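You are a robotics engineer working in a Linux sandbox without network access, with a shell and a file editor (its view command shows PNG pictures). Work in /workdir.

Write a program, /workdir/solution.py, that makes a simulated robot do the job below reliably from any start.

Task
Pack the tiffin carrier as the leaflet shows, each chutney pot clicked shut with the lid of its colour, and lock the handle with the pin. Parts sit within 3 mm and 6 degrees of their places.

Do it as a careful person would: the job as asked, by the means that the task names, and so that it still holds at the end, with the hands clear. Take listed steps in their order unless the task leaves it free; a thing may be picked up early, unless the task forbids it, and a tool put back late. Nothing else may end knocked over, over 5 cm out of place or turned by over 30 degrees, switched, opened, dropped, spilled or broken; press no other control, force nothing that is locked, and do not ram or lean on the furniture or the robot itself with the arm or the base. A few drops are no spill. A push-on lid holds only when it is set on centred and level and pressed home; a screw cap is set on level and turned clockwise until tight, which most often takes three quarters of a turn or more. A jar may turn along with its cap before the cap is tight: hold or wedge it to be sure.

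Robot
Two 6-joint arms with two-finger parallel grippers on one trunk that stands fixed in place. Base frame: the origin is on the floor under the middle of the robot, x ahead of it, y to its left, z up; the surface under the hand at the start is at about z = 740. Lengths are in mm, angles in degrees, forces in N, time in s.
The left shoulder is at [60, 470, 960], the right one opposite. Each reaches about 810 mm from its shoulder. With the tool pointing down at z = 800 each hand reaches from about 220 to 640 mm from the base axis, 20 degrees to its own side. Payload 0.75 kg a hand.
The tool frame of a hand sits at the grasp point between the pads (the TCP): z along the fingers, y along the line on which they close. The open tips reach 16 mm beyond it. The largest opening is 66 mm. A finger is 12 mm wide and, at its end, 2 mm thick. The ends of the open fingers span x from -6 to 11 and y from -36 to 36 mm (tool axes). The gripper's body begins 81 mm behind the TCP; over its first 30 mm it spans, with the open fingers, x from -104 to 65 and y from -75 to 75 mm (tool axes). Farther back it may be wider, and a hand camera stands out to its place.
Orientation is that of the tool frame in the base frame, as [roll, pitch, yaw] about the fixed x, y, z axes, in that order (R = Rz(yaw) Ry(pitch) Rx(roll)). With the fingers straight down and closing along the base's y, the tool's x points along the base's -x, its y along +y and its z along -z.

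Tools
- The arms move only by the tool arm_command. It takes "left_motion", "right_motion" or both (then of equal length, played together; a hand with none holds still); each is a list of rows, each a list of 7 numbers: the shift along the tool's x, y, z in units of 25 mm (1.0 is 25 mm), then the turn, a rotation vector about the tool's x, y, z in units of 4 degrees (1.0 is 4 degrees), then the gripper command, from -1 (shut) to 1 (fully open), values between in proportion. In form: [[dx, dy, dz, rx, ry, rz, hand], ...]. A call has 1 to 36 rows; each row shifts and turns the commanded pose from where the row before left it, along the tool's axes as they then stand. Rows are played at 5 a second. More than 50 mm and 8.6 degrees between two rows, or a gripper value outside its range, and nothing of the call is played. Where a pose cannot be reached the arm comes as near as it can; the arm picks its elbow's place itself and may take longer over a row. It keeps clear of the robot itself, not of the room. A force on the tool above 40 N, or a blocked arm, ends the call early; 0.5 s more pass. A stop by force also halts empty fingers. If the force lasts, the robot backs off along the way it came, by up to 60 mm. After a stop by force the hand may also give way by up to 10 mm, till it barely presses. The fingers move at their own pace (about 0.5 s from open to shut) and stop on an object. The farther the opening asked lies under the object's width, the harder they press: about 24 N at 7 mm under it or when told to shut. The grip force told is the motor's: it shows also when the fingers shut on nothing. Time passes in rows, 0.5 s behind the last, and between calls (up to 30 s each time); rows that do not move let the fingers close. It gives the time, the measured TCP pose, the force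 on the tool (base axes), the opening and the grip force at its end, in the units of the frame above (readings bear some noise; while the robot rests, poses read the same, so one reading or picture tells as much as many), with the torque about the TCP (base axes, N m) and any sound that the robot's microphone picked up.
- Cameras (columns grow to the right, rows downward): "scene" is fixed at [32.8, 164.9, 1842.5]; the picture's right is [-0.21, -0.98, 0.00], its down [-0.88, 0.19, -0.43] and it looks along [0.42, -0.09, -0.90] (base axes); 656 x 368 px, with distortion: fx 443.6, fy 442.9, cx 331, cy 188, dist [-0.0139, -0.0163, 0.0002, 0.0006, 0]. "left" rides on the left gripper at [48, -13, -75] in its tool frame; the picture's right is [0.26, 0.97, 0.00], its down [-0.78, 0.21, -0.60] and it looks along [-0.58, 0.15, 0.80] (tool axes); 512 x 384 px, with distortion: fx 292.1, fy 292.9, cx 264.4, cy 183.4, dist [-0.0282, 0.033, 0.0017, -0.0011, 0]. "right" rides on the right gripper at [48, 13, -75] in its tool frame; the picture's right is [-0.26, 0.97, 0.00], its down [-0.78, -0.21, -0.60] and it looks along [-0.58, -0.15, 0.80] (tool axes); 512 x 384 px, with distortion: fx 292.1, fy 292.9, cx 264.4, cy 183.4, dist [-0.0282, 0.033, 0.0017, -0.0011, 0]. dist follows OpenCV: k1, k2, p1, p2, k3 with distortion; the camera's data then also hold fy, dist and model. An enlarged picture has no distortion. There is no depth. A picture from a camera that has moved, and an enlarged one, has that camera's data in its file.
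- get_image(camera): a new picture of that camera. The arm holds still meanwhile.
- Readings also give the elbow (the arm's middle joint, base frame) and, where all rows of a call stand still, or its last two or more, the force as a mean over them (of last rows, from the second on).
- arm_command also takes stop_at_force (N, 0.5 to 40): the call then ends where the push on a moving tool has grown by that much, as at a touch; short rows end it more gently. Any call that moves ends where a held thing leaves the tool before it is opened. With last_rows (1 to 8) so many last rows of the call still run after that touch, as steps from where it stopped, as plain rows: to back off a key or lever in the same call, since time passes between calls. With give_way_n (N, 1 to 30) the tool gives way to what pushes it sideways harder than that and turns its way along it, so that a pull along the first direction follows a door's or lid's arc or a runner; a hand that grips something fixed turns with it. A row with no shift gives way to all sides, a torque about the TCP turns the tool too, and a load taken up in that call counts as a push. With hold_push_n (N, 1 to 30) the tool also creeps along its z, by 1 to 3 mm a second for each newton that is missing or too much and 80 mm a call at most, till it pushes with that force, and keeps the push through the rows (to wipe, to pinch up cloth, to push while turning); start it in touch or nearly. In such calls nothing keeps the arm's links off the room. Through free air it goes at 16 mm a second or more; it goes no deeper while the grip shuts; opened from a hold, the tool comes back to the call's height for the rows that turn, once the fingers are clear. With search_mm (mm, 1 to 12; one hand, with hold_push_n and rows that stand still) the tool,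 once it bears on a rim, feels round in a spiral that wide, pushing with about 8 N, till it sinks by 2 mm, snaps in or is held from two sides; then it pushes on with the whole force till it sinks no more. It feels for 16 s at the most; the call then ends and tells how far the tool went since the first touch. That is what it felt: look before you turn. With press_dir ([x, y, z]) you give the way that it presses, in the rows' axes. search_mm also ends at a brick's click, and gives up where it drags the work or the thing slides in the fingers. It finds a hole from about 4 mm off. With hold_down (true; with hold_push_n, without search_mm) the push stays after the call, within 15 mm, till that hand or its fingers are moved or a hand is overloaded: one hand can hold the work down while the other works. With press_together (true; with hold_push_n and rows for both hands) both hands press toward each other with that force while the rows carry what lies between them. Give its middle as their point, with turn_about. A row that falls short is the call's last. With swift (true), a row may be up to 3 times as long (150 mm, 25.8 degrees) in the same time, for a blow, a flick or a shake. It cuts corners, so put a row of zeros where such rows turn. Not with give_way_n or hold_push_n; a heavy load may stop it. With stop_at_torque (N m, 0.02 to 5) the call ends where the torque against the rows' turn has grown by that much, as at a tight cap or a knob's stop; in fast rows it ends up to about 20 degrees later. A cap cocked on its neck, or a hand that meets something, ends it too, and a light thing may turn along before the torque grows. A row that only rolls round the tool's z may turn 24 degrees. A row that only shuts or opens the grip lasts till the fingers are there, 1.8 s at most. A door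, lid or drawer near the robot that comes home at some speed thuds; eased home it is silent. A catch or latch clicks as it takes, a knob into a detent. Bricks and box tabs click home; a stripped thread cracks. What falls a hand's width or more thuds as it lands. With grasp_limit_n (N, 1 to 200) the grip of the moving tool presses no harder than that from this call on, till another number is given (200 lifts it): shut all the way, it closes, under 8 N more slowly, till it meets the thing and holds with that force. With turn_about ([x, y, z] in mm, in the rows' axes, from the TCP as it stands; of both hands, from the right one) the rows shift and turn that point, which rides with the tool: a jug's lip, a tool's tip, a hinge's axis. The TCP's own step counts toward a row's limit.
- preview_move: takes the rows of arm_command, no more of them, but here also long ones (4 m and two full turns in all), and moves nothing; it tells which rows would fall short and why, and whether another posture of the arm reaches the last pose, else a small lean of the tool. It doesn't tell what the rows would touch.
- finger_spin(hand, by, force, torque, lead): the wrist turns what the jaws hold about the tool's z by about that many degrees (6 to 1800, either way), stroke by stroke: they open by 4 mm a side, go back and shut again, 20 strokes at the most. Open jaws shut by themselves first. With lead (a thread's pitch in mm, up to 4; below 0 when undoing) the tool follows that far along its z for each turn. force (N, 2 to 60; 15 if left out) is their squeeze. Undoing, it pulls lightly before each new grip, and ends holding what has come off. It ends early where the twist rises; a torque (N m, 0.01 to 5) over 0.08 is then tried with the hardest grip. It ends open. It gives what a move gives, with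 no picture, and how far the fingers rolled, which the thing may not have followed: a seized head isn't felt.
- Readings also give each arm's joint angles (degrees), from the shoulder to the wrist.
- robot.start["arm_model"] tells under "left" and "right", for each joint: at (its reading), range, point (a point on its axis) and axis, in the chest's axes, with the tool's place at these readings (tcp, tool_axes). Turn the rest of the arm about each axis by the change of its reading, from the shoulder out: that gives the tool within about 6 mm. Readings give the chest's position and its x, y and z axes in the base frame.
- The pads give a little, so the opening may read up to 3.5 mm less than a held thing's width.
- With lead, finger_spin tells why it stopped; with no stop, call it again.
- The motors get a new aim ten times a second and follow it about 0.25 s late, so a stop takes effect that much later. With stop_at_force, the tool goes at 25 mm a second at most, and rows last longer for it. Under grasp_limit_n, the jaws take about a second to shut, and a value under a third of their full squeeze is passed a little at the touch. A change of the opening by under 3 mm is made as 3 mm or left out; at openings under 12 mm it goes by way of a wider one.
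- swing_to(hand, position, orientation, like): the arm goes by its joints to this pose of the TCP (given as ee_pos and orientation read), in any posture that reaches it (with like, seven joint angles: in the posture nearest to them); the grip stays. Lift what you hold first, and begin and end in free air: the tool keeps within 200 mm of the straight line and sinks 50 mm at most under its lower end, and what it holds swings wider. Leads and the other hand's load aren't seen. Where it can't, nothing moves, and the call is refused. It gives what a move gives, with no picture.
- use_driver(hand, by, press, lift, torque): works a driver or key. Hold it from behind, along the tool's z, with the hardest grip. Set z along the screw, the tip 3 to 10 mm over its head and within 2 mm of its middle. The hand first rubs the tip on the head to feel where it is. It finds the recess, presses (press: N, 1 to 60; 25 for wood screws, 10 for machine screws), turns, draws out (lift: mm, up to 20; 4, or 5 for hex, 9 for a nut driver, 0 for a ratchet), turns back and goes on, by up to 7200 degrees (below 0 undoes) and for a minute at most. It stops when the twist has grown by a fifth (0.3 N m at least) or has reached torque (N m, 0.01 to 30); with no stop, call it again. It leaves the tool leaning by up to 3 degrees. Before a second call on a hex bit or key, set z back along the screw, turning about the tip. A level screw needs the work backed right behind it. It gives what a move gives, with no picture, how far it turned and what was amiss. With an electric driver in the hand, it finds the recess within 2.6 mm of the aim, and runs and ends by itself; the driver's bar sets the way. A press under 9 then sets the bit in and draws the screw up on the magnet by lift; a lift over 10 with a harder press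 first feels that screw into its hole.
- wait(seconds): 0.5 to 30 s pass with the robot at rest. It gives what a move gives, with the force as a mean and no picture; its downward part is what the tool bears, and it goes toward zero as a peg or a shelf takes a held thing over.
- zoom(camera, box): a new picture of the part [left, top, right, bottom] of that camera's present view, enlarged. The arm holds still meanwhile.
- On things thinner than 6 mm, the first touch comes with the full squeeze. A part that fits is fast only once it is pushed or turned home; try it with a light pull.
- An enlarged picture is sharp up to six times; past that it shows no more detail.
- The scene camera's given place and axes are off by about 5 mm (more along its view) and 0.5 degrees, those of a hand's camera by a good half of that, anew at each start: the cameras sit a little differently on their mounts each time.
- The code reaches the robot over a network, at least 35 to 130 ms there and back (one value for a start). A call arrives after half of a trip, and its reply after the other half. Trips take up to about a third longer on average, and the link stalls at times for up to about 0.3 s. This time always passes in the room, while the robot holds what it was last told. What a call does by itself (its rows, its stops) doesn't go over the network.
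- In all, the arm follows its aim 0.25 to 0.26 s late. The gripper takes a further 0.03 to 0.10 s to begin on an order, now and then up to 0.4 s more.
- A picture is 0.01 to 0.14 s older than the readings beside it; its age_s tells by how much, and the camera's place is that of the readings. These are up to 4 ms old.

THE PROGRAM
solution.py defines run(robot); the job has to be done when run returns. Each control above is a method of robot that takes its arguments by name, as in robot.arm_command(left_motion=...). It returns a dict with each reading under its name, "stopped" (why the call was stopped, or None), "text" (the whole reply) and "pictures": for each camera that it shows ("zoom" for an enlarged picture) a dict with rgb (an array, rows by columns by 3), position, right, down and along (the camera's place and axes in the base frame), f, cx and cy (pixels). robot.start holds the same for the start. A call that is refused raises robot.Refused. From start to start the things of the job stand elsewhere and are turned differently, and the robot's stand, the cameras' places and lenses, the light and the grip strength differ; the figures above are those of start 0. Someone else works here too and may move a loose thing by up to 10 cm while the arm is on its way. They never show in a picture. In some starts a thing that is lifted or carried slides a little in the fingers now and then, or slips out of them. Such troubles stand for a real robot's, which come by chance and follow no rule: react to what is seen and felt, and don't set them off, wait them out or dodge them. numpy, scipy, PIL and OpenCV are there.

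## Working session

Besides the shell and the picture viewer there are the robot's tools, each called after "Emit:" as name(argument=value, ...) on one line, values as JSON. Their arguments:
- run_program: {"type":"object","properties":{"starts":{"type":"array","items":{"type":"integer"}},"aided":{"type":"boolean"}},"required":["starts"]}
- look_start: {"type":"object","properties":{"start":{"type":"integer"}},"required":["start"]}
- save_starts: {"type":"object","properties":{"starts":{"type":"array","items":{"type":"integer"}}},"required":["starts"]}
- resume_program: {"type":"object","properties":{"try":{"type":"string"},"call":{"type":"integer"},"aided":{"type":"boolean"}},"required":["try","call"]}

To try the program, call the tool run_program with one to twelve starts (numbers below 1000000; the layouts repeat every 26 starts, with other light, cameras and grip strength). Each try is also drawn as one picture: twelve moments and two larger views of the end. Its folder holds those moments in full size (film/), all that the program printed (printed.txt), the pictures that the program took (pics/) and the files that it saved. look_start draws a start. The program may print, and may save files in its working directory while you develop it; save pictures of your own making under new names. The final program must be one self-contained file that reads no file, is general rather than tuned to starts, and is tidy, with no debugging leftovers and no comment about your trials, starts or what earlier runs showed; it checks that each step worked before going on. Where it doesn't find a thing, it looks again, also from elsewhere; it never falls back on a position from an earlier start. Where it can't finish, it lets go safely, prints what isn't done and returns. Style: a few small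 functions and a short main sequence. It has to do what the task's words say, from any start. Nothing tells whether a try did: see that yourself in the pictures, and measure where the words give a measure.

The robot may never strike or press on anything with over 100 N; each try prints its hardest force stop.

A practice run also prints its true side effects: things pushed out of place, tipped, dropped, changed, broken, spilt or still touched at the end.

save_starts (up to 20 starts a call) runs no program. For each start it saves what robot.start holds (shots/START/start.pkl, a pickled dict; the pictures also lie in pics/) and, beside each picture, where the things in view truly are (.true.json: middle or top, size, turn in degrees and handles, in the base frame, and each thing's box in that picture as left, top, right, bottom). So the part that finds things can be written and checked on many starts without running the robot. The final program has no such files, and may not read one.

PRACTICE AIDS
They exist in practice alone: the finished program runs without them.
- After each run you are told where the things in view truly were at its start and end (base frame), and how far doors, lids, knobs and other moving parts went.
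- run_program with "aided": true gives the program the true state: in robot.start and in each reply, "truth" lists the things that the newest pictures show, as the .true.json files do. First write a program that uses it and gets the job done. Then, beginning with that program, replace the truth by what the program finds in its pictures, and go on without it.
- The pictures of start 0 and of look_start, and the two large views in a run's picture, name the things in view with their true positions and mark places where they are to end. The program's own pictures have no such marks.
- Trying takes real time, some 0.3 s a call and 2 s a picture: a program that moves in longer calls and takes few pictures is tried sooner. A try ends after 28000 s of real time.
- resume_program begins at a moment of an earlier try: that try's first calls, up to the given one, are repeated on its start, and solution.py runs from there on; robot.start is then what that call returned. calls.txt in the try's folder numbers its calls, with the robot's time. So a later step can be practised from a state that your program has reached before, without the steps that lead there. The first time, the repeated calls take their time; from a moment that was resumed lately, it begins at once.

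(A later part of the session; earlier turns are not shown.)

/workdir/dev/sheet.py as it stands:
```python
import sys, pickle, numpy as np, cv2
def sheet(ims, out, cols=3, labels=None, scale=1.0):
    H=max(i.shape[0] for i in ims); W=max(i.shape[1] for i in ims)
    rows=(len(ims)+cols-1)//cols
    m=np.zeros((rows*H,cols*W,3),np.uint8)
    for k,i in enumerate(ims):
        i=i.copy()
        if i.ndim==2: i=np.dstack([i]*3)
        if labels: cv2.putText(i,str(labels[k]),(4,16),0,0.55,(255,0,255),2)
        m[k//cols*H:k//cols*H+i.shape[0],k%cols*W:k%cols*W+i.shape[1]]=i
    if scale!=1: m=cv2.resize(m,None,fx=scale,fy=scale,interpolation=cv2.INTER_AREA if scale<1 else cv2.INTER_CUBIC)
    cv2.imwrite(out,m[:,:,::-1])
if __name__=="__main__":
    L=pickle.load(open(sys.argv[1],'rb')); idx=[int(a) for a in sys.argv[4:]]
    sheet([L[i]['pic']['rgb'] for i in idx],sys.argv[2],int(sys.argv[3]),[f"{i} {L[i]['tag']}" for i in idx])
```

View /workdir/tmp/a.png

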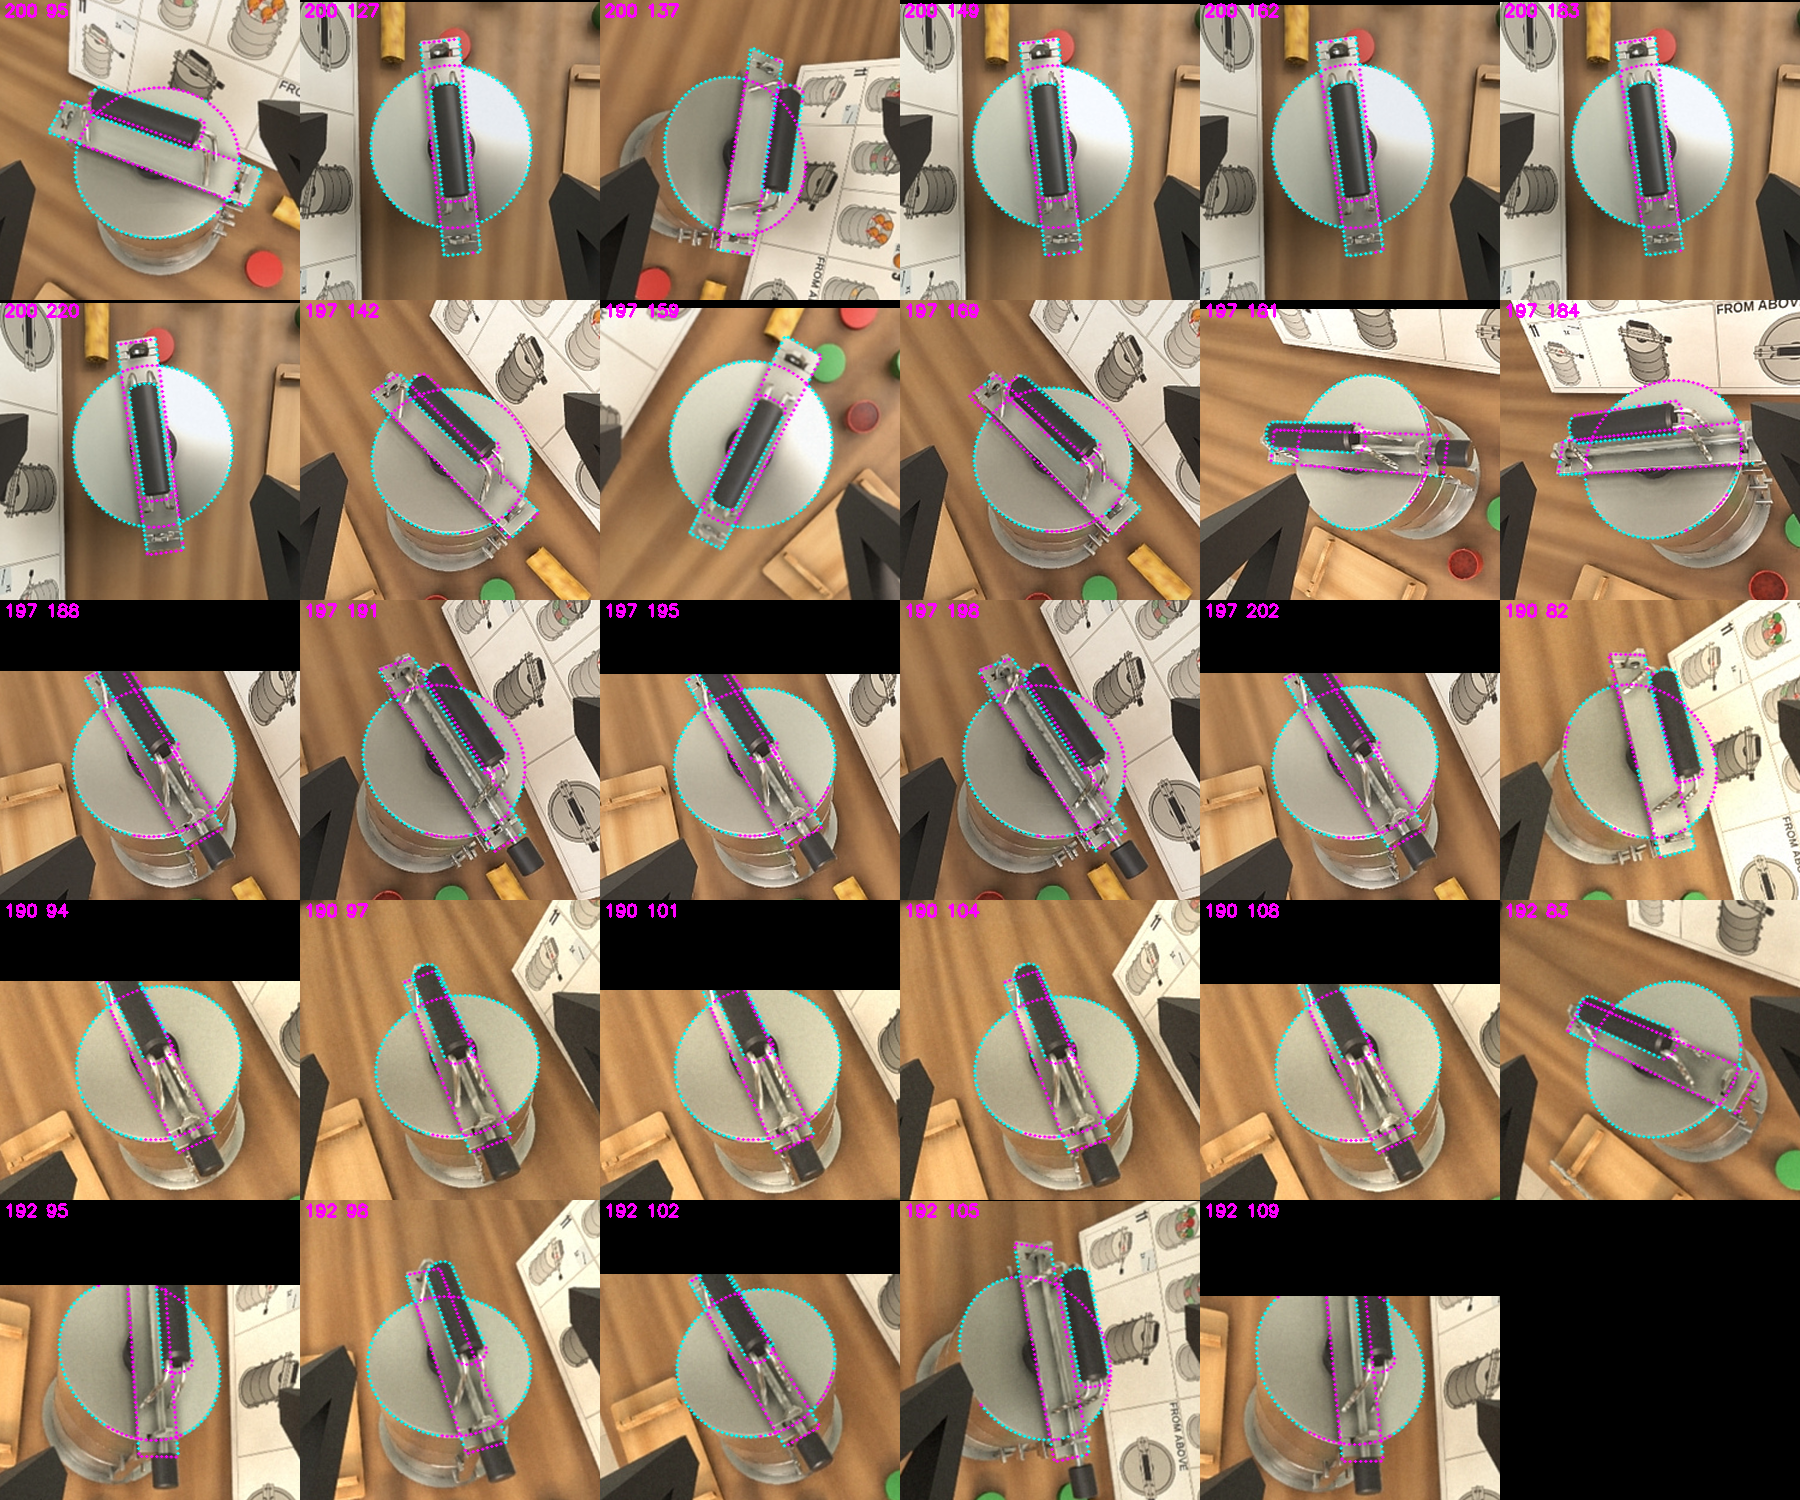

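```bash
cd /workdir; (timeout 400 python3 dev/mock.py 18 0.0 > tmp/m1.txt 2>&1 &  timeout 400 python3 dev/mock.py 15 0.03 2 > tmp/m2.txt 2>&1; wait); tail -n 8 tmp/m1.txt tmp/m2.txt
```

```text
==> tmp/m1.txt <==
TIGHT ROUTE -7.1 left cheela roll [9, 30] approach __init__
TIGHT ROUTE -7.0 right cheela roll [24, 30] approach __init__
The carrier is packed and its handle is locked.
785 calls 2114.3 s 112.67382884025574

==> tmp/m2.txt <==
the carrier is not where it was
the laddoo is not where it was
TIGHT ROUTE -3.2 left handle [15, 12] approach __init__
the left arm stopped: slip
TIGHT ROUTE -3.3 left handle [12, 15] approach __init__
TIGHT ROUTE -3.2 left handle [15, 12] approach __init__
The carrier is packed and its handle is locked.
907 calls 2316.8 s 135.28017115592957
```

```bash
cd /workdir; cat src/[a-y]_*.py > solution.py; python3 -m py_compile solution.py; cp solution.py bak/final_b.py; python3 -m pyflakes solution.py 2>/dev/null | head; grep -n "open(\|pickle\|truth" solution.py; wc solution.py
```

```text
 1935 13126 97468 solution.py
```

Emit:
run_program(starts=[23,24,25,34,36,39,41,42,44,48])

```text
start 23: the program ran to its end; ended at 940 s after 353 calls; force stops 0; side effects: none; picture: runs/037_start23/film.png
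truly, at the start (base frame, mm): tiffin carrier middle [482.0, 145.0, 827.0], turned -90.0 degrees; ribbed tin middle [338.0, 345.0, 764.0], turned -90.0 degrees; three well tin middle [377.0, 534.0, 764.0], turned 94.0 degrees; quartered tin middle [651.0, 480.0, 764.0], turned -13.0 degrees; cheela roll middle [705.0, -213.0, 753.0], turned 97.0 degrees; cheela roll middle [404.0, -151.0, 761.0], turned 23.0 degrees; cheela roll middle [498.0, -89.0, 757.0], turned 110.0 degrees; laddoo middle [589.0, -266.0, 756.0], turned 22.0 degrees; laddoo middle [302.0, -336.0, 756.0], turned 124.0 degrees; laddoo middle [620.0, -146.0, 756.0], turned -123.0 degrees; laddoo middle [497.0, 29.0, 756.0], turned -70.0 degrees; green chutney pot middle [402.0, -58.0, 753.0], turned 7.0 degrees; red chutney pot middle [333.0, -54.0, 753.0], turned -5.0 degrees; green chutney pot middle [429.0, 36.0, 753.0], turned -91.0 degrees; tiffin lid middle [514.0, 312.0, 749.0], turned -95.0 degrees; carrying handle middle [360.0, 109.0, 786.0], turned -90.0 degrees
truly, at the end (base frame, mm): tiffin carrier middle [482.0, 145.0, 827.0], turned -90.0 degrees; ribbed tin middle [481.0, 144.0, 770.0], turned -90.0 degrees; three well tin middle [377.0, 534.0, 764.0], turned 94.0 degrees; quartered tin middle [651.0, 480.0, 764.0], turned -13.0 degrees; cheela roll middle [705.0, -213.0, 753.0], turned 97.0 degrees; cheela roll middle [449.0, 146.0, 763.0], turned -90.0 degrees; cheela roll middle [513.0, 145.0, 763.0], turned -89.0 degrees; laddoo middle [589.0, -266.0, 756.0], turned 22.0 degrees; laddoo middle [302.0, -336.0, 756.0], turned 124.0 degrees; laddoo middle [620.0, -146.0, 756.0], turned -123.0 degrees; laddoo middle [497.0, 29.0, 756.0], turned -70.0 degrees; green chutney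 pot middle [402.0, -58.0, 753.0], turned 7.0 degrees; red chutney pot middle [333.0, -54.0, 753.0], turned -5.0 degrees; green chutney pot middle [429.0, 36.0, 753.0], turned -91.0 degrees; tiffin lid middle [514.0, 312.0, 749.0], turned -95.0 degrees; carrying handle middle [360.0, 109.0, 786.0], turned -90.0 degrees
no grip reaches the cheela roll
no grip reaches the cheela roll
no grip reaches the cheela roll
no grip reaches the cheela roll
no grip reaches the cheela roll
no grip reaches the cheela roll
no grip reaches the cheela roll
no grip reaches the cheela roll
Stopped: the cheela roll could not be packed. Not packed: three-well tin, quartered tin, tiffin lid, handle, pin, laddoo, laddoo, laddoo, laddoo, cheela roll, green pot, green pot, red pot, green lid, green lid, red lid

start 24: the program ran to its end; ended at 3796 s after 1148 calls; force stops 0; side effects: none; picture: runs/037_start24/film.png
truly, at the start (base frame, mm): tiffin carrier middle [482.0, 240.0, 827.0], turned -92.0 degrees; ribbed tin middle [331.0, 420.0, 764.0], turned -91.0 degrees; three well tin middle [371.0, 601.0, 764.0], turned -172.0 degrees; quartered tin middle [631.0, 589.0, 764.0], turned 151.0 degrees; cheela roll middle [288.0, -235.0, 753.0], turned -148.0 degrees; cheela roll middle [454.0, -134.0, 761.0], turned -4.0 degrees; cheela roll middle [509.0, -219.0, 757.0], turned 52.0 degrees; laddoo middle [335.0, -160.0, 764.0], turned -90.0 degrees; laddoo middle [676.0, -181.0, 756.0], turned -19.0 degrees; laddoo middle [670.0, -70.0, 756.0], turned 148.0 degrees; laddoo middle [607.0, -20.0, 756.0], turned -142.0 degrees; green chutney pot middle [608.0, -83.0, 753.0], turned -173.0 degrees; red chutney pot middle [424.0, 41.0, 753.0], turned 100.0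 degrees; green chutney pot middle [356.0, 44.0, 753.0], turned 84.0 degrees; tiffin lid middle [482.0, 401.0, 749.0], turned -89.0 degrees; carrying handle middle [357.0, 205.0, 786.0], turned -92.0 degrees
truly, at the end (base frame, mm): tiffin carrier middle [481.0, 235.0, 827.0], turned -88.0 degrees; ribbed tin middle [481.0, 234.0, 770.0], turned 92.0 degrees; three well tin middle [481.0, 235.0, 812.0], turned 92.0 degrees; quartered tin middle [481.0, 235.0, 854.0], turned 91.0 degrees; cheela roll middle [451.0, 234.0, 763.0], turned 92.0 degrees; laddoo middle [507.0, 210.0, 850.0], turned -59.0 degrees; laddoo middle [506.0, 261.0, 850.0], turned 159.0 degrees; laddoo middle [458.0, 209.0, 850.0], turned 10.0 degrees; red chutney pot middle [480.0, 235.0, 805.0], turned 83.0 degrees; green chutney pot middle [482.0, 197.0, 805.0], turned 65.0 degrees; tiffin lid middle [481.0, 234.0, 881.0], turned -118.0 degrees; carrying handle middle [480.0, 236.0, 917.0], turned -88.0 degrees; tiffin pin middle [482.0, 225.0, 898.0], turned -178.0 degrees; green pot lid middle [482.0, 197.0, 817.0], turned 116.0 degrees; red pot lid middle [480.0, 235.0, 817.0], turned 123.0 degrees; green pot lid middle [479.0, 274.0, 818.0], turned -19.0 degrees
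the right arm stopped: stopped in row 5 (right hand): the held thing left the tool; the commanded pose is now the measured one
the tiffin lid does not go down into its place
The carrier is packed and its handle is locked.

start 25: the program ran to its end; ended at 3672 s after 1431 calls; force stops 0; side effects: tf laddoo3 on the floor; picture: runs/037_start25/film.png
truly, at the start (base frame, mm): tiffin carrier middle [489.0, 180.0, 827.0], turned -86.0 degrees; ribbed tin middle [358.0, 363.0, 764.0], turned -95.0 degrees; three well tin middle [362.0, 570.0, 764.0], turned -109.0 degrees; quartered tin middle [568.0, 550.0, 764.0], turned 148.0 degrees; cheela roll middle [355.0, -99.0, 761.0], turned 153.0 degrees; cheela roll middle [274.0, -204.0, 753.0], turned -88.0 degrees; cheela roll middle [513.0, -125.0, 761.0], turned -52.0 degrees; laddoo middle [417.0, -27.0, 756.0], turned 100.0 degrees; laddoo middle [339.0, -12.0, 756.0], turned 79.0 degrees; laddoo middle [505.0, -210.0, 764.0], turned -90.0 degrees; laddoo middle [636.0, -235.0, 756.0], turned 61.0 degrees; green chutney pot middle [631.0, -97.0, 753.0], turned 77.0 degrees; red chutney pot middle [391.0, 40.0, 753.0], turned -87.0 degrees; green chutney pot middle [279.0, -19.0, 753.0], turned -137.0 degrees; tiffin lid middle [513.0, 363.0, 749.0], turned -82.0 degrees; carrying handle middle [345.0, 158.0, 786.0], turned -91.0 degrees
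truly, at the end (base frame, mm): tiffin carrier middle [489.0, 180.0, 827.0], turned -86.0 degrees; ribbed tin middle [488.0, 180.0, 770.0], turned -86.0 degrees; three well tin middle [489.0, 181.0, 812.0], turned 94.0 degrees; quartered tin middle [490.0, 180.0, 854.0], turned 94.0 degrees; laddoo middle [513.0, 206.0, 850.0], turned 139.0 degrees; laddoo middle [517.0, 157.0, 850.0], turned 101.0 degrees; laddoo middle [467.0, 153.0, 850.0], turned 66.0 degrees; laddoo middle [349.0, 16.0, 17.0], turned -52.0 degrees; red chutney pot middle [488.0, 181.0, 805.0], turned -74.0 degrees; tiffin lid middle [513.0, 363.0, 749.0], turned -82.0 degrees; carrying handle middle [345.0, 158.0, 786.0], turned -91.0 degrees; tiffin pin middle [296.0, 159.0, 763.0], turned -1.0 degrees; red pot lid middle [488.0, 181.0, 818.0], turned 146.0 degrees; bow handle middle [368.0, -615.0, 804.0], turned -90.0 degrees; holed deck middle [322.0, -615.0, 762.0], turned -90.0 degrees; purple kulfi mould middle [370.0, -415.0, 782.0], turned -90.0 degrees
something is in the way at the cheela roll
the laddoo is not where it was
the left arm stopped: stopped in row 6 (left hand): the held thing left the tool; the commanded pose is now the measured one
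the laddoo is not in sight
the laddoo is not in sight
the laddoo is not in sight
the laddoo is not in sight
the laddoo is not in sight
the laddoo is not in sight
the laddoo is not in sight
Stopped: the laddoo could not be packed. Not packed: tiffin lid, handle, pin, laddoo

start 34: the program ran to its end; ended at 2802 s after 887 calls; force stops 0; side effects: none; picture: runs/037_start34/film.png
truly, at the start (base frame, mm): tiffin carrier middle [479.0, 240.0, 827.0], turned -94.0 degrees; ribbed tin middle [357.0, 414.0, 764.0], turned -87.0 degrees; three well tin middle [362.0, 628.0, 764.0], turned -91.0 degrees; quartered tin middle [549.0, 579.0, 764.0], turned 91.0 degrees; cheela roll middle [362.0, -251.0, 753.0], turned 36.0 degrees; cheela roll middle [403.0, -145.0, 761.0], turned -170.0 degrees; cheela roll middle [469.0, -83.0, 761.0], turned 19.0 degrees; laddoo middle [305.0, -165.0, 764.0], turned -91.0 degrees; laddoo middle [529.0, 16.0, 756.0], turned 174.0 degrees; laddoo middle [475.0, -169.0, 764.0], turned -91.0 degrees; laddoo middle [458.0, 25.0, 756.0], turned 111.0 degrees; green chutney pot middle [394.0, 21.0, 753.0], turned -89.0 degrees; red chutney pot middle [340.0, 63.0, 753.0], turned -104.0 degrees; green chutney pot middle [273.0, 26.0, 753.0], turned -32.0 degrees; tiffin lid middle [518.0, 402.0, 749.0], turned -90.0 degrees; carrying handle middle [344.0, 216.0, 786.0], turned -87.0 degrees
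truly, at the end (base frame, mm): tiffin carrier middle [473.0, 231.0, 827.0], turned -91.0 degrees; ribbed tin middle [472.0, 231.0, 770.0], turned -91.0 degrees; three well tin middle [473.0, 231.0, 812.0], turned 88.0 degrees; quartered tin middle [472.0, 232.0, 854.0], turned -91.0 degrees; laddoo middle [446.0, 208.0, 850.0], turned 73.0 degrees; laddoo middle [497.0, 207.0, 850.0], turned 70.0 degrees; tiffin lid middle [473.0, 232.0, 882.0], turned -111.0 degrees; carrying handle middle [472.0, 232.0, 918.0], turned -91.0 degrees; tiffin pin middle [473.0, 221.0, 898.0], turned 179.0 degrees; green pot lid middle [473.0, 270.0, 817.0], turned -45.0 degrees; bow handle middle [368.0, -565.0, 804.0], turned -90.0 degrees; holed deck middle [322.0, -565.0, 762.0], turned -90.0 degrees; deck rest middle [340.0, -565.0, 752.0], turned -90.0 degrees; purple kulfi mould middle [370.0, -365.0, 782.0], turned -90.0 degrees; orange kulfi mould middle [465.0, -365.0, 782.0], turned -90.0 degrees; kulfi rack base middle [475.0, -565.0, 753.0], turned -90.0 degrees
the laddoo is not where it was
The carrier is packed and its handle is locked.

start 36: the program ran to its end; ended at 3180 s after 1002 calls; force stops 0; side effects: none; picture: runs/037_start36/film.png
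truly, at the start (base frame, mm): tiffin carrier middle [527.0, 235.0, 827.0], turned -91.0 degrees; ribbed tin middle [411.0, 439.0, 764.0], turned -86.0 degrees; three well tin middle [501.0, 617.0, 764.0], turned -97.0 degrees; quartered tin middle [745.0, 557.0, 764.0], turned 79.0 degrees; cheela roll middle [506.0, -185.0, 761.0], turned -137.0 degrees; cheela roll middle [605.0, 48.0, 753.0], turned -113.0 degrees; cheela roll middle [343.0, -240.0, 753.0], turned -176.0 degrees; laddoo middle [385.0, -160.0, 764.0], turned -90.0 degrees; laddoo middle [541.0, 16.0, 756.0], turned -150.0 degrees; laddoo middle [661.0, -71.0, 756.0], turned 133.0 degrees; laddoo middle [562.0, -76.0, 764.0], turned -90.0 degrees; green chutney pot middle [314.0, -84.0, 753.0], turned -147.0 degrees; red chutney pot middle [418.0, 100.0, 753.0], turned -81.0 degrees; green chutney pot middle [358.0, 84.0, 753.0], turned 155.0 degrees; tiffin lid middle [569.0, 413.0, 749.0], turned -86.0 degrees; carrying handle middle [384.0, 235.0, 786.0], turned -92.0 degrees
truly, at the end (base frame, mm): tiffin carrier middle [498.0, 218.0, 827.0], turned -86.0 degrees; ribbed tin middle [498.0, 219.0, 770.0], turned -86.0 degrees; three well tin middle [498.0, 218.0, 812.0], turned 95.0 degrees; quartered tin middle [497.0, 218.0, 854.0], turned 94.0 degrees; cheela roll middle [498.0, 220.0, 763.0], turned -85.0 degrees; red chutney pot middle [498.0, 218.0, 805.0], turned -86.0 degrees; green chutney pot middle [501.0, 180.0, 805.0], turned 79.0 degrees; tiffin lid middle [498.0, 218.0, 881.0], turned -102.0 degrees; carrying handle middle [497.0, 219.0, 917.0], turned -86.0 degrees; tiffin pin middle [500.0, 206.0, 898.0], turned -176.0 degrees; green pot lid middle [495.0, 257.0,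 818.0], turned -97.0 degrees; red pot lid middle [498.0, 218.0, 817.0], turned -177.0 degrees; green pot lid middle [501.0, 180.0, 817.0], turned -154.0 degrees; bow handle middle [418.0, -565.0, 804.0], turned -90.0 degrees; holed deck middle [372.0, -565.0, 762.0], turned -90.0 degrees; deck rest middle [390.0, -565.0, 752.0], turned -90.0 degrees
something is in the way at the cheela roll
something is in the way at the green lid
The carrier is packed and its handle is locked.

start 39: the program ran to its end; ended at 3418 s after 1066 calls; force stops 0; side effects: none; picture: runs/037_start39/film.png
truly, at the start (base frame, mm): tiffin carrier middle [545.0, 167.0, 827.0], turned -93.0 degrees; ribbed tin middle [388.0, 351.0, 764.0], turned -91.0 degrees; three well tin middle [456.0, 563.0, 764.0], turned 92.0 degrees; quartered tin middle [642.0, 547.0, 764.0], turned -110.0 degrees; cheela roll middle [562.0, -246.0, 761.0], turned 111.0 degrees; cheela roll middle [577.0, -34.0, 753.0], turned -58.0 degrees; cheela roll middle [363.0, -128.0, 761.0], turned 164.0 degrees; laddoo middle [365.0, -243.0, 764.0], turned -91.0 degrees; laddoo middle [440.0, -244.0, 764.0], turned -91.0 degrees; laddoo middle [673.0, -85.0, 756.0], turned -174.0 degrees; laddoo middle [543.0, -162.0, 764.0], turned -91.0 degrees; green chutney pot middle [477.0, -24.0, 753.0], turned -1.0 degrees; red chutney pot middle [362.0, 29.0, 753.0], turned 145.0 degrees; green chutney pot middle [400.0, -33.0, 753.0], turned -94.0 degrees; tiffin lid middle [545.0, 338.0, 749.0], turned -81.0 degrees; carrying handle middle [410.0, 159.0, 786.0], turned -90.0 degrees
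truly, at the end (base frame, mm): tiffin carrier middle [544.0, 166.0, 827.0], turned -93.0 degrees; ribbed tin middle [544.0, 167.0, 770.0], turned -93.0 degrees; three well tin middle [544.0, 167.0, 812.0], turned -94.0 degrees; quartered tin middle [544.0, 166.0, 854.0], turned -93.0 degrees; green chutney pot middle [545.0, 205.0, 805.0], turned 125.0 degrees; green chutney pot middle [541.0, 129.0, 805.0], turned -130.0 degrees; tiffin lid middle [545.0, 166.0, 881.0], turned -84.0 degrees; carrying handle middle [543.0, 167.0, 917.0], turned -93.0 degrees; tiffin pin middle [544.0, 156.0, 898.0], turned 177.0 degrees; bow handle middle [418.0, -615.0, 804.0], turned -90.0 degrees; holed deck middle [372.0, -615.0, 762.0], turned -90.0 degrees; purple kulfi mould middle [420.0, -415.0, 782.0], turned -90.0 degrees; deck rest middle [390.0, -615.0, 752.0], turned -90.0 degrees; green kulfi mould middle [420.0, -340.0, 782.0], turned -90.0 degrees; orange kulfi mould middle [515.0, -415.0, 782.0], turned -90.0 degrees; steamer plate middle [428.0, 763.0, 751.0], turned -90.0 degrees
The carrier is packed and its handle is locked.

start 41: the program ran to its end; ended at 3405 s after 1102 calls; force stops 0; side effects: none; picture: runs/037_start41/film.png
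truly, at the start (base frame, mm): tiffin carrier middle [540.0, 218.0, 827.0], turned -84.0 degrees; ribbed tin middle [424.0, 420.0, 764.0], turned -90.0 degrees; three well tin middle [400.0, 586.0, 764.0], turned -173.0 degrees; quartered tin middle [595.0, 598.0, 764.0], turned -22.0 degrees; cheela roll middle [577.0, 59.0, 753.0], turned -81.0 degrees; cheela roll middle [348.0, -246.0, 753.0], turned 138.0 degrees; cheela roll middle [611.0, -32.0, 753.0], turned 76.0 degrees; laddoo middle [385.0, -160.0, 764.0], turned -90.0 degrees; laddoo middle [460.0, -160.0, 764.0], turned -90.0 degrees; laddoo middle [660.0, -181.0, 756.0], turned 168.0 degrees; laddoo middle [675.0, -84.0, 756.0], turned -173.0 degrees; green chutney pot middle [446.0, 28.0, 753.0], turned -67.0 degrees; red chutney pot middle [450.0, 98.0, 753.0], turned -86.0 degrees; green chutney pot middle [376.0, 20.0, 753.0], turned -86.0 degrees; tiffin lid middle [568.0, 395.0, 749.0], turned -90.0 degrees; carrying handle middle [394.0, 213.0, 786.0], turned -96.0 degrees
truly, at the end (base frame, mm): tiffin carrier middle [522.0, 189.0, 827.0], turned -82.0 degrees; ribbed tin middle [522.0, 189.0, 770.0], turned -82.0 degrees; three well tin middle [522.0, 188.0, 812.0], turned 99.0 degrees; quartered tin middle [522.0, 188.0, 854.0], turned -81.0 degrees; green chutney pot middle [516.0, 225.0, 805.0], turned 70.0 degrees; red chutney pot middle [521.0, 188.0, 805.0], turned -37.0 degrees; tiffin lid middle [522.0, 188.0, 881.0], turned -111.0 degrees; carrying handle middle [521.0, 189.0, 917.0], turned -82.0 degrees; tiffin pin middle [524.0, 178.0, 898.0], turned -171.0 degrees; green pot lid middle [516.0, 225.0, 817.0], turned -100.0 degrees; red pot lid middle [521.0, 188.0, 817.0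], turned -114.0 degrees; bow handle middle [418.0, -565.0, 804.0], turned -90.0 degrees; holed deck middle [372.0, -565.0, 762.0], turned -90.0 degrees; deck rest middle [390.0, -565.0, 752.0], turned -90.0 degrees; purple kulfi mould middle [420.0, -365.0, 782.0], turned -90.0 degrees; green kulfi mould middle [420.0, -290.0, 782.0], turned -90.0 degrees
something is in the way at the green pot
the left arm stopped: stopped in row 5 (left hand): the held thing left the tool; the commanded pose is now the measured one
the pin missed a hole
the pin's tip is not to be seen
The carrier is packed and its handle is locked.

start 42: the program ran to its end; ended at 3106 s after 984 calls; force stops 0; side effects: none; picture: runs/037_start42/film.png
truly, at the start (base frame, mm): tiffin carrier middle [503.0, 233.0, 827.0], turned -85.0 degrees; ribbed tin middle [362.0, 415.0, 764.0], turned -96.0 degrees; three well tin middle [412.0, 593.0, 764.0], turned -95.0 degrees; quartered tin middle [621.0, 620.0, 764.0], turned -162.0 degrees; cheela roll middle [313.0, -116.0, 761.0], turned 160.0 degrees; cheela roll middle [416.0, -53.0, 761.0], turned -72.0 degrees; cheela roll middle [528.0, 93.0, 753.0], turned -89.0 degrees; laddoo middle [327.0, -176.0, 764.0], turned -87.0 degrees; laddoo middle [342.0, 86.0, 756.0], turned -83.0 degrees; laddoo middle [496.0, -167.0, 764.0], turned -87.0 degrees; laddoo middle [499.0, -82.0, 764.0], turned -87.0 degrees; green chutney pot middle [695.0, -109.0, 753.0], turned -11.0 degrees; red chutney pot middle [419.0, 24.0, 753.0], turned -160.0 degrees; green chutney pot middle [342.0, 27.0, 753.0], turned -115.0 degrees; tiffin lid middle [518.0, 402.0, 749.0], turned -90.0 degrees; carrying handle middle [337.0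, 213.0, 786.0], turned -90.0 degrees
truly, at the end (base frame, mm): tiffin carrier middle [485.0, 218.0, 827.0], turned -80.0 degrees; ribbed tin middle [484.0, 219.0, 770.0], turned 100.0 degrees; three well tin middle [483.0, 220.0, 812.0], turned 100.0 degrees; quartered tin middle [621.0, 620.0, 764.0], turned -162.0 degrees; laddoo middle [327.0, -176.0, 764.0], turned -87.0 degrees; laddoo middle [342.0, 86.0, 756.0], turned -83.0 degrees; laddoo middle [496.0, -167.0, 764.0], turned -87.0 degrees; laddoo middle [499.0, -82.0, 764.0], turned -87.0 degrees; red chutney pot middle [482.0, 220.0, 805.0], turned -154.0 degrees; tiffin lid middle [518.0, 402.0, 749.0], turned -90.0 degrees; carrying handle middle [337.0, 213.0, 786.0], turned -90.0 degrees; tiffin pin middle [288.0, 213.0, 763.0], turned 0.0 degrees; green pot lid middle [489.0, 182.0, 817.0], turned 144.0 degrees; red pot lid middle [481.0, 221.0, 824.0], turned -155.0 degrees; green pot lid middle [476.0, 258.0, 817.0], turned -122.0 degrees; bow handle middle [368.0, -565.0, 804.0], turned -90.0 degrees
the right arm stopped: stopped in row 36 (right hand): the held thing left the tool; the commanded pose is now the measured one
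the red lid does not click shut
the red lid does not click shut
the red lid does not click shut
the red lid does not click shut
the red lid does not click shut
the red lid does not click shut
the red lid does not click shut
Stopped: the red lid could not be packed. Not packed: quartered tin, tiffin lid, handle, pin, laddoo, laddoo, laddoo, laddoo, red lid

start 44: the program ran to its end; ended at 3326 s after 1018 calls; force stops 0; side effects: none; picture: runs/037_start44/film.png
truly, at the start (base frame, mm): tiffin carrier middle [496.0, 191.0, 827.0], turned -84.0 degrees; ribbed tin middle [360.0, 360.0, 764.0], turned -90.0 degrees; three well tin middle [384.0, 569.0, 764.0], turned 92.0 degrees; quartered tin middle [653.0, 526.0, 764.0], turned -91.0 degrees; cheela roll middle [306.0, -164.0, 761.0], turned -94.0 degrees; cheela roll middle [561.0, 46.0, 753.0], turned -90.0 degrees; cheela roll middle [676.0, -102.0, 753.0], turned 61.0 degrees; laddoo middle [337.0, -232.0, 764.0], turned -87.0 degrees; laddoo middle [412.0, -228.0, 764.0], turned -87.0 degrees; laddoo middle [506.0, -224.0, 764.0], turned -87.0 degrees; laddoo middle [667.0, -203.0, 756.0], turned 89.0 degrees; green chutney pot middle [445.0, -5.0, 753.0], turned -25.0 degrees; red chutney pot middle [330.0, -37.0, 753.0], turned -53.0 degrees; green chutney pot middle [323.0, 26.0, 753.0], turned -52.0 degrees; tiffin lid middle [522.0, 350.0, 749.0], turned -89.0 degrees; carrying handle middle [342.0, 158.0, 786.0], turned -92.0 degrees
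truly, at the end (base frame, mm): tiffin carrier middle [495.0, 189.0, 827.0], turned -85.0 degrees; ribbed tin middle [494.0, 190.0, 770.0], turned -84.0 degrees; three well tin middle [494.0, 189.0, 812.0], turned -84.0 degrees; quartered tin middle [495.0, 190.0, 854.0], turned -85.0 degrees; cheela roll middle [462.0, 186.0, 763.0], turned -85.0 degrees; green chutney pot middle [490.0, 227.0, 805.0], turned 120.0 degrees; red chutney pot middle [494.0, 189.0, 805.0], turned -46.0 degrees; green chutney pot middle [498.0, 151.0, 805.0], turned -97.0 degrees; tiffin lid middle [495.0, 189.0, 881.0], turned -155.0 degrees; carrying handle middle [494.0, 190.0, 917.0], turned -85.0 degrees; tiffin pin middle [496.0, 180.0, 898.0], turned -174.0 degrees; red pot lid middle [494.0, 189.0, 817.0], turned 40.0 degrees; bow handle middle [368.0, -615.0, 804.0], turned -90.0 degrees; holed deck middle [322.0, -615.0, 762.0], turned -90.0 degrees; purple kulfi mould middle [370.0, -415.0, 782.0], turned -90.0 degrees; deck rest middle [340.0, -615.0, 752.0], turned -90.0 degrees
The carrier is packed and its handle is locked.

start 48: the program ran to its end; ended at 1815 s after 661 calls; force stops 0; side effects: none; picture: runs/037_start48/film.png
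truly, at the start (base frame, mm): tiffin carrier middle [550.0, 237.0, 827.0], turned -99.0 degrees; ribbed tin middle [385.0, 413.0, 764.0], turned -87.0 degrees; three well tin middle [413.0, 606.0, 764.0], turned -85.0 degrees; quartered tin middle [576.0, 574.0, 764.0], turned -102.0 degrees; cheela roll middle [394.0, -228.0, 753.0], turned -158.0 degrees; cheela roll middle [387.0, -50.0, 761.0], turned 83.0 degrees; cheela roll middle [651.0, -232.0, 753.0], turned -159.0 degrees; laddoo middle [334.0, 21.0, 756.0], turned -75.0 degrees; laddoo middle [462.0, -166.0, 764.0], turned -90.0 degrees; laddoo middle [557.0, -166.0, 764.0], turned -90.0 degrees; laddoo middle [658.0, -40.0, 756.0], turned 137.0 degrees; green chutney pot middle [463.0, 49.0, 753.0], turned -79.0 degrees; red chutney pot middle [474.0, 121.0, 753.0], turned -96.0 degrees; green chutney pot middle [405.0, 65.0, 753.0], turned 143.0 degrees; tiffin lid middle [550.0, 406.0, 749.0], turned -93.0 degrees; carrying handle middle [396.0, 196.0, 786.0], turned -90.0 degrees
truly, at the end (base frame, mm): tiffin carrier middle [528.0, 214.0, 827.0], turned -95.0 degrees; ribbed tin middle [528.0, 213.0, 770.0], turned -95.0 degrees; three well tin middle [529.0, 214.0, 812.0], turned 84.0 degrees; quartered tin middle [576.0, 574.0, 764.0], turned -102.0 degrees; cheela roll middle [498.0, 215.0, 763.0], turned 85.0 degrees; laddoo middle [329.0, 12.0, 756.0], turned -72.0 degrees; laddoo middle [462.0, -166.0, 764.0], turned -90.0 degrees; laddoo middle [557.0, -166.0, 764.0], turned -90.0 degrees; laddoo middle [658.0, -40.0, 756.0], turned 137.0 degrees; green chutney pot middle [532.0, 253.0, 805.0], turned 57.0 degrees; red chutney pot middle [529.0, 214.0, 805.0], turned -51.0 degrees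; green chutney pot middle [525.0, 176.0, 805.0], turned 97.0 degrees; tiffin lid middle [550.0, 406.0, 749.0], turned -93.0 degrees; carrying handle middle [396.0, 196.0, 786.0], turned -90.0 degrees; tiffin pin middle [346.0, 196.0, 763.0], turned 0.0 degrees; green pot lid middle [532.0, 253.0, 817.0], turned 30.0 degrees
the ribbed tin is not where it was
the red lid is not in the hand
no grip reaches the red lid
no grip reaches the red lid
no grip reaches the red lid
no grip reaches the red lid
no grip reaches the red lid
no grip reaches the red lid
no grip reaches the red lid
Stopped: the red lid could not be packed. Not packed: quartered tin, tiffin lid, handle, pin, laddoo, laddoo, laddoo, laddoo, red lid
```

```bash
cd /workdir; ls runs/037_start48 runs/037_start48/pics | head -20; cat dev/pz.py; cat dev/cl.py; cat dev/rb.py; head -5 runs/037_start48/calls.txt | cut -c1-250
```

```text
runs/037_start48:
calls.txt
film
film.png
pics
printed.txt
solution.py

runs/037_start48/pics:
000_left.json
000_left.png
000_right.json
000_right.png
000_scene.json
000_scene.png
006_zoom.json
006_zoom.png
009_zoom.json
009_zoom.png
011_zoom.json
# usage: pz.py cols run:from:to ...   zoom pictures by call number
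import sys,cv2,glob; sys.path.insert(0,'/workdir/dev')
from sheet import sheet
ims=[];lab=[]
for a in sys.argv[2:]:
    r,lo,hi=a.split(':')
    fs=sorted(glob.glob(f'/workdir/runs/{r}/pics/*_zoom.png'),key=lambda f:int(f.split('/')[-1].split('_')[0]))
    zs=[int(l.split()[0]) for l in open(f'/workdir/runs/{r}/calls.txt') if 'zoom' in l]
    for f,z in zip(fs,zs[len(zs)-len(fs):]):
        if int(lo)<=z<=int(hi): ims.append(cv2.resize(cv2.imread(f)[:,:,::-1],(400,300))); lab.append(f'{r[-3:]} {z}')
sheet(ims,'/workdir/tmp/a.png',int(sys.argv[1]),lab)
# usage: cl.py run from to : compact call list (a=arm_command, z=zoom, s=swing)
import sys
r,lo,hi=sys.argv[1],int(sys.argv[2]),int(sys.argv[3]); t=''
for l in open(f'/workdir/runs/{r}/calls.txt'):
    n=int(l.split()[0])
    if lo<=n<=hi: t+=(f' {n}:' if n%20==0 else '')+{'z':'Z','a':'.','s':'S'}.get(l.split()[3][0],'?')
print(t)
# rebuilds the survey of a run from its saved pictures; cached in runs/X/rb.pkl
exec(open('/workdir/dev/h.py').read())
def zooms(run):
    fs=sorted(glob.glob(f'/workdir/runs/{run}/pics/*_zoom.png'),key=lambda f:int(f.split('/')[-1].split('_')[0]))
    zs=[int(l.split()[0]) for l in open(f'/workdir/runs/{run}/calls.txt') if 'zoom' in l]
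    return dict(zip(zs[len(zs)-len(fs):],fs))
def view_of(f,arm,opening=66.0):
    j=json.load(open(f[:-3]+'json')); T=frame(j['position'],j['along'],j['right'])@inv(arm.mount); T[:3,3]-=arm.shoulder
    arm.q=inverse(T); arm.wish=arm.q.copy(); arm.opening=opening
    return View(arm,dict(rgb=np.ascontiguousarray(cv2.imread(f)[:,:,::-1]),f=j['f'],cx=j['cx'],cy=j['cy']))
def rebuild(run):
    class R: start=pickle.load(open('/workdir/shots/0/start.pkl','rb'))
    w=World(R); p=f'/workdir/runs/{run}/rb.pkl'
    if not os.path.exists(p):
        V=[view_of(f,w.arms[k//16]) for k,f in enumerate(list(zooms(run).values())[:32])]
        for a in w.arms: balance_colours(a,[v for v in V if v.arm is a])
        pairs=match_features(V); calibrate(w.arms,V,lambda _:epipolar_misses(V,pairs),[24,16,12,8,6,4,3,2,1.5,1,.7,.5,.5])
        identify(w,V); refine(w,V,pairs); identify(w,V); map_clutter(w,V)
        pickle.dump(state(w)|dict(tints=[a.tint for a in w.arms]),open(p,'wb'))
    s=pickle.load(open(p,'rb')); restore(w,s)
    for a,t in zip(w.arms,s['tints']): a.tint=t
    return w
def closed(w,C=None):
    if C is not None: w.carrier.pose=C
    for th,z in zip(w.things[1:6],(6,48,90,132,151)): th.pose=w.carrier.pose@shift(Z*z); th.packed=True
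    for th in w.things[7:]: th.pose=None
    return w
def lay(st): return layout(st) if st<13 else rebuild(f'034_start{st}')
if __name__=='__main__':
    for r in sys.argv[1:]:
        w=rebuild(r); print(r,w.carrier.pose[:2,3],yaw_of(w.carrier.pose),[t.name for t in w.things if t.pose is None])
1 0.8 s swing_to
2 1.6 s swing_to
3 6.0 s arm_command
4 9.0 s arm_command
5 9.0 s zoom
```

View /workdir/runs/037_start48/film.png

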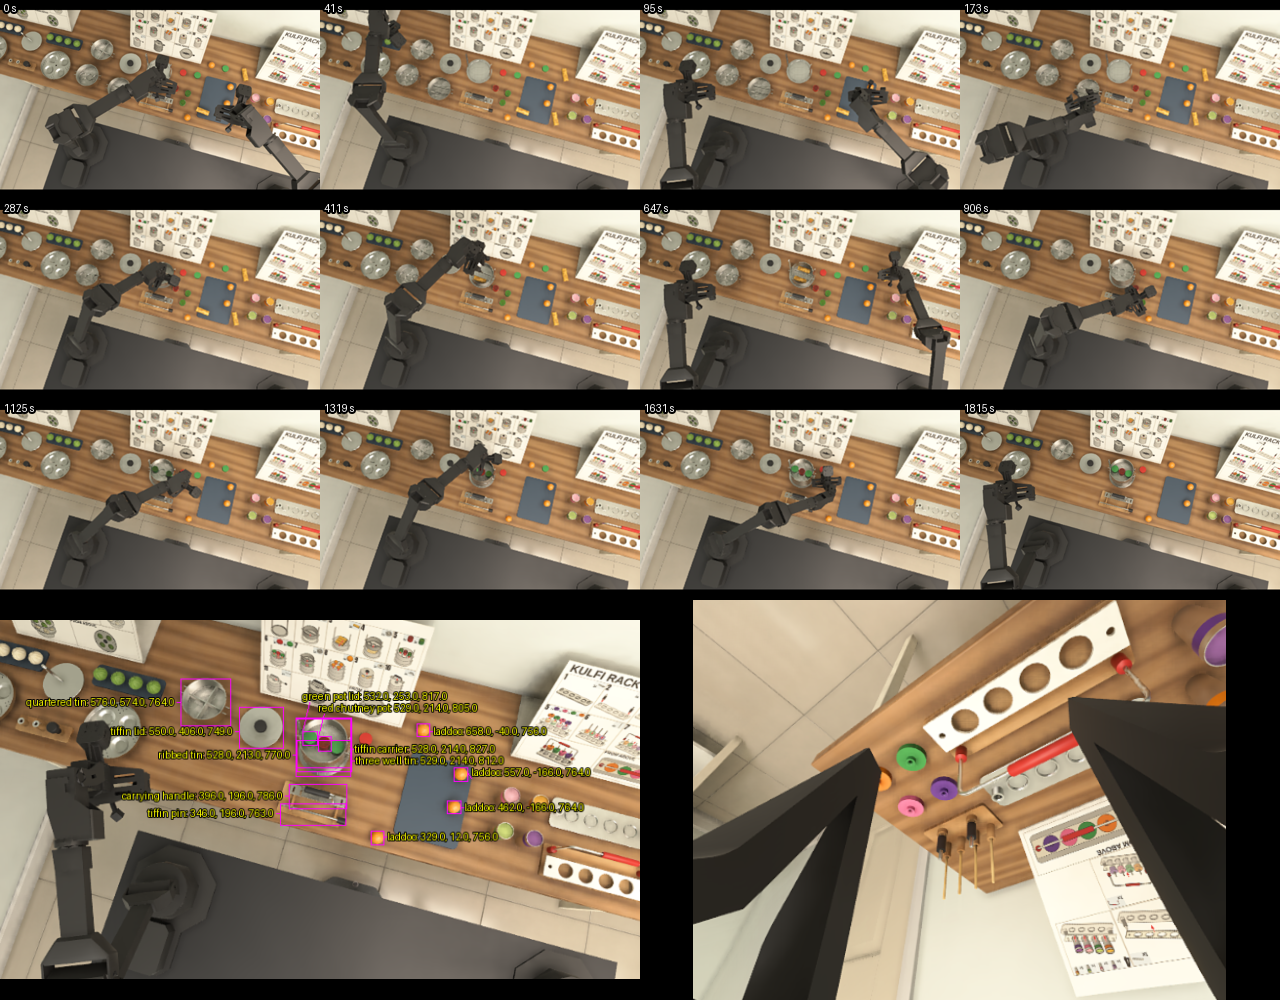

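```bash
cd /workdir; (python3 dev/rb.py 037_start48 037_start23 > tmp/r1.txt 2>&1 &) ; python3 dev/cl.py 037_start48 560 661; python3 dev/pz.py 5 037_start48:590:661; cp tmp/a.png tmp/a48.png; python3 dev/cl.py 037_start42 600 984;  python3 dev/pz.py 5 037_start42:660:790; cp tmp/a.png tmp/a42.png; python3 dev/cl.py 037_start25 700 1000
```

```text
 560:.Z..Z..Z..Z..Z..Z..Z 580:..Z..Z..Z..Z..Z..Z.. 600:Z..Z..Z..Z..Z..Z..Z. 620:.Z..Z..Z..Z..Z..Z..Z 640:..Z..Z..Z..Z..Z..Z.. 660:Z.
 600:...................Z 620:..Z..Z..Z..Z..Z.S.Z. 640:...Z....Z.S.Z.Z..... 660:...Z..S............. 680:........Z..Z..Z..Z.. 700:Z..Z.S.Z...Z....Z.S. 720:Z.Z........Z..S..... 740:.................... 760:...Z..Z..Z..Z..Z..Z. 780:S.Z....Z....Z.S.Z.Z. 800:.......Z..S......... 820:.................Z.. 840:Z..Z..Z..Z..Z.S.Z... 860:Z....Z.S.Z.Z........ 880:.Z..S............... 900:..........Z..Z..Z..Z 920:..Z..Z.S.Z..Z....Z.S 940:.Z.Z........Z..S.... 960:.................... 980:.....
 700:.S.Z.....Z..S.Z..Z.. 720:....Z.S.Z.Z........Z 740:..S.Z..Z.....Z.S.Z.Z 760:........Z..S.Z..Z... 780:..Z.S.Z.....Z..S.Z.. 800:.Z......Z.S..Z..Z..Z 820:..Z..Z..Z...Z.Z.Z.Z. 840:Z.Z.Z.Z.Z.Z.Z.Z.Z.Z. 860:Z.Z...Z.Z.Z.Z.Z.Z.Z. 880:Z.Z.Z.Z.Z.Z.Z.Z.Z... 900:Z..Z..Z..Z..Z..Z...Z 920:.Z.Z.Z.Z.Z.Z.Z.Z.Z.Z 940:.Z.Z.Z.Z.Z...Z.Z.Z.Z 960:.Z.Z.Z.Z.Z.Z.Z.Z.Z.Z 980:.Z.Z...Z..Z..Z..Z..Z 1000:.
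```

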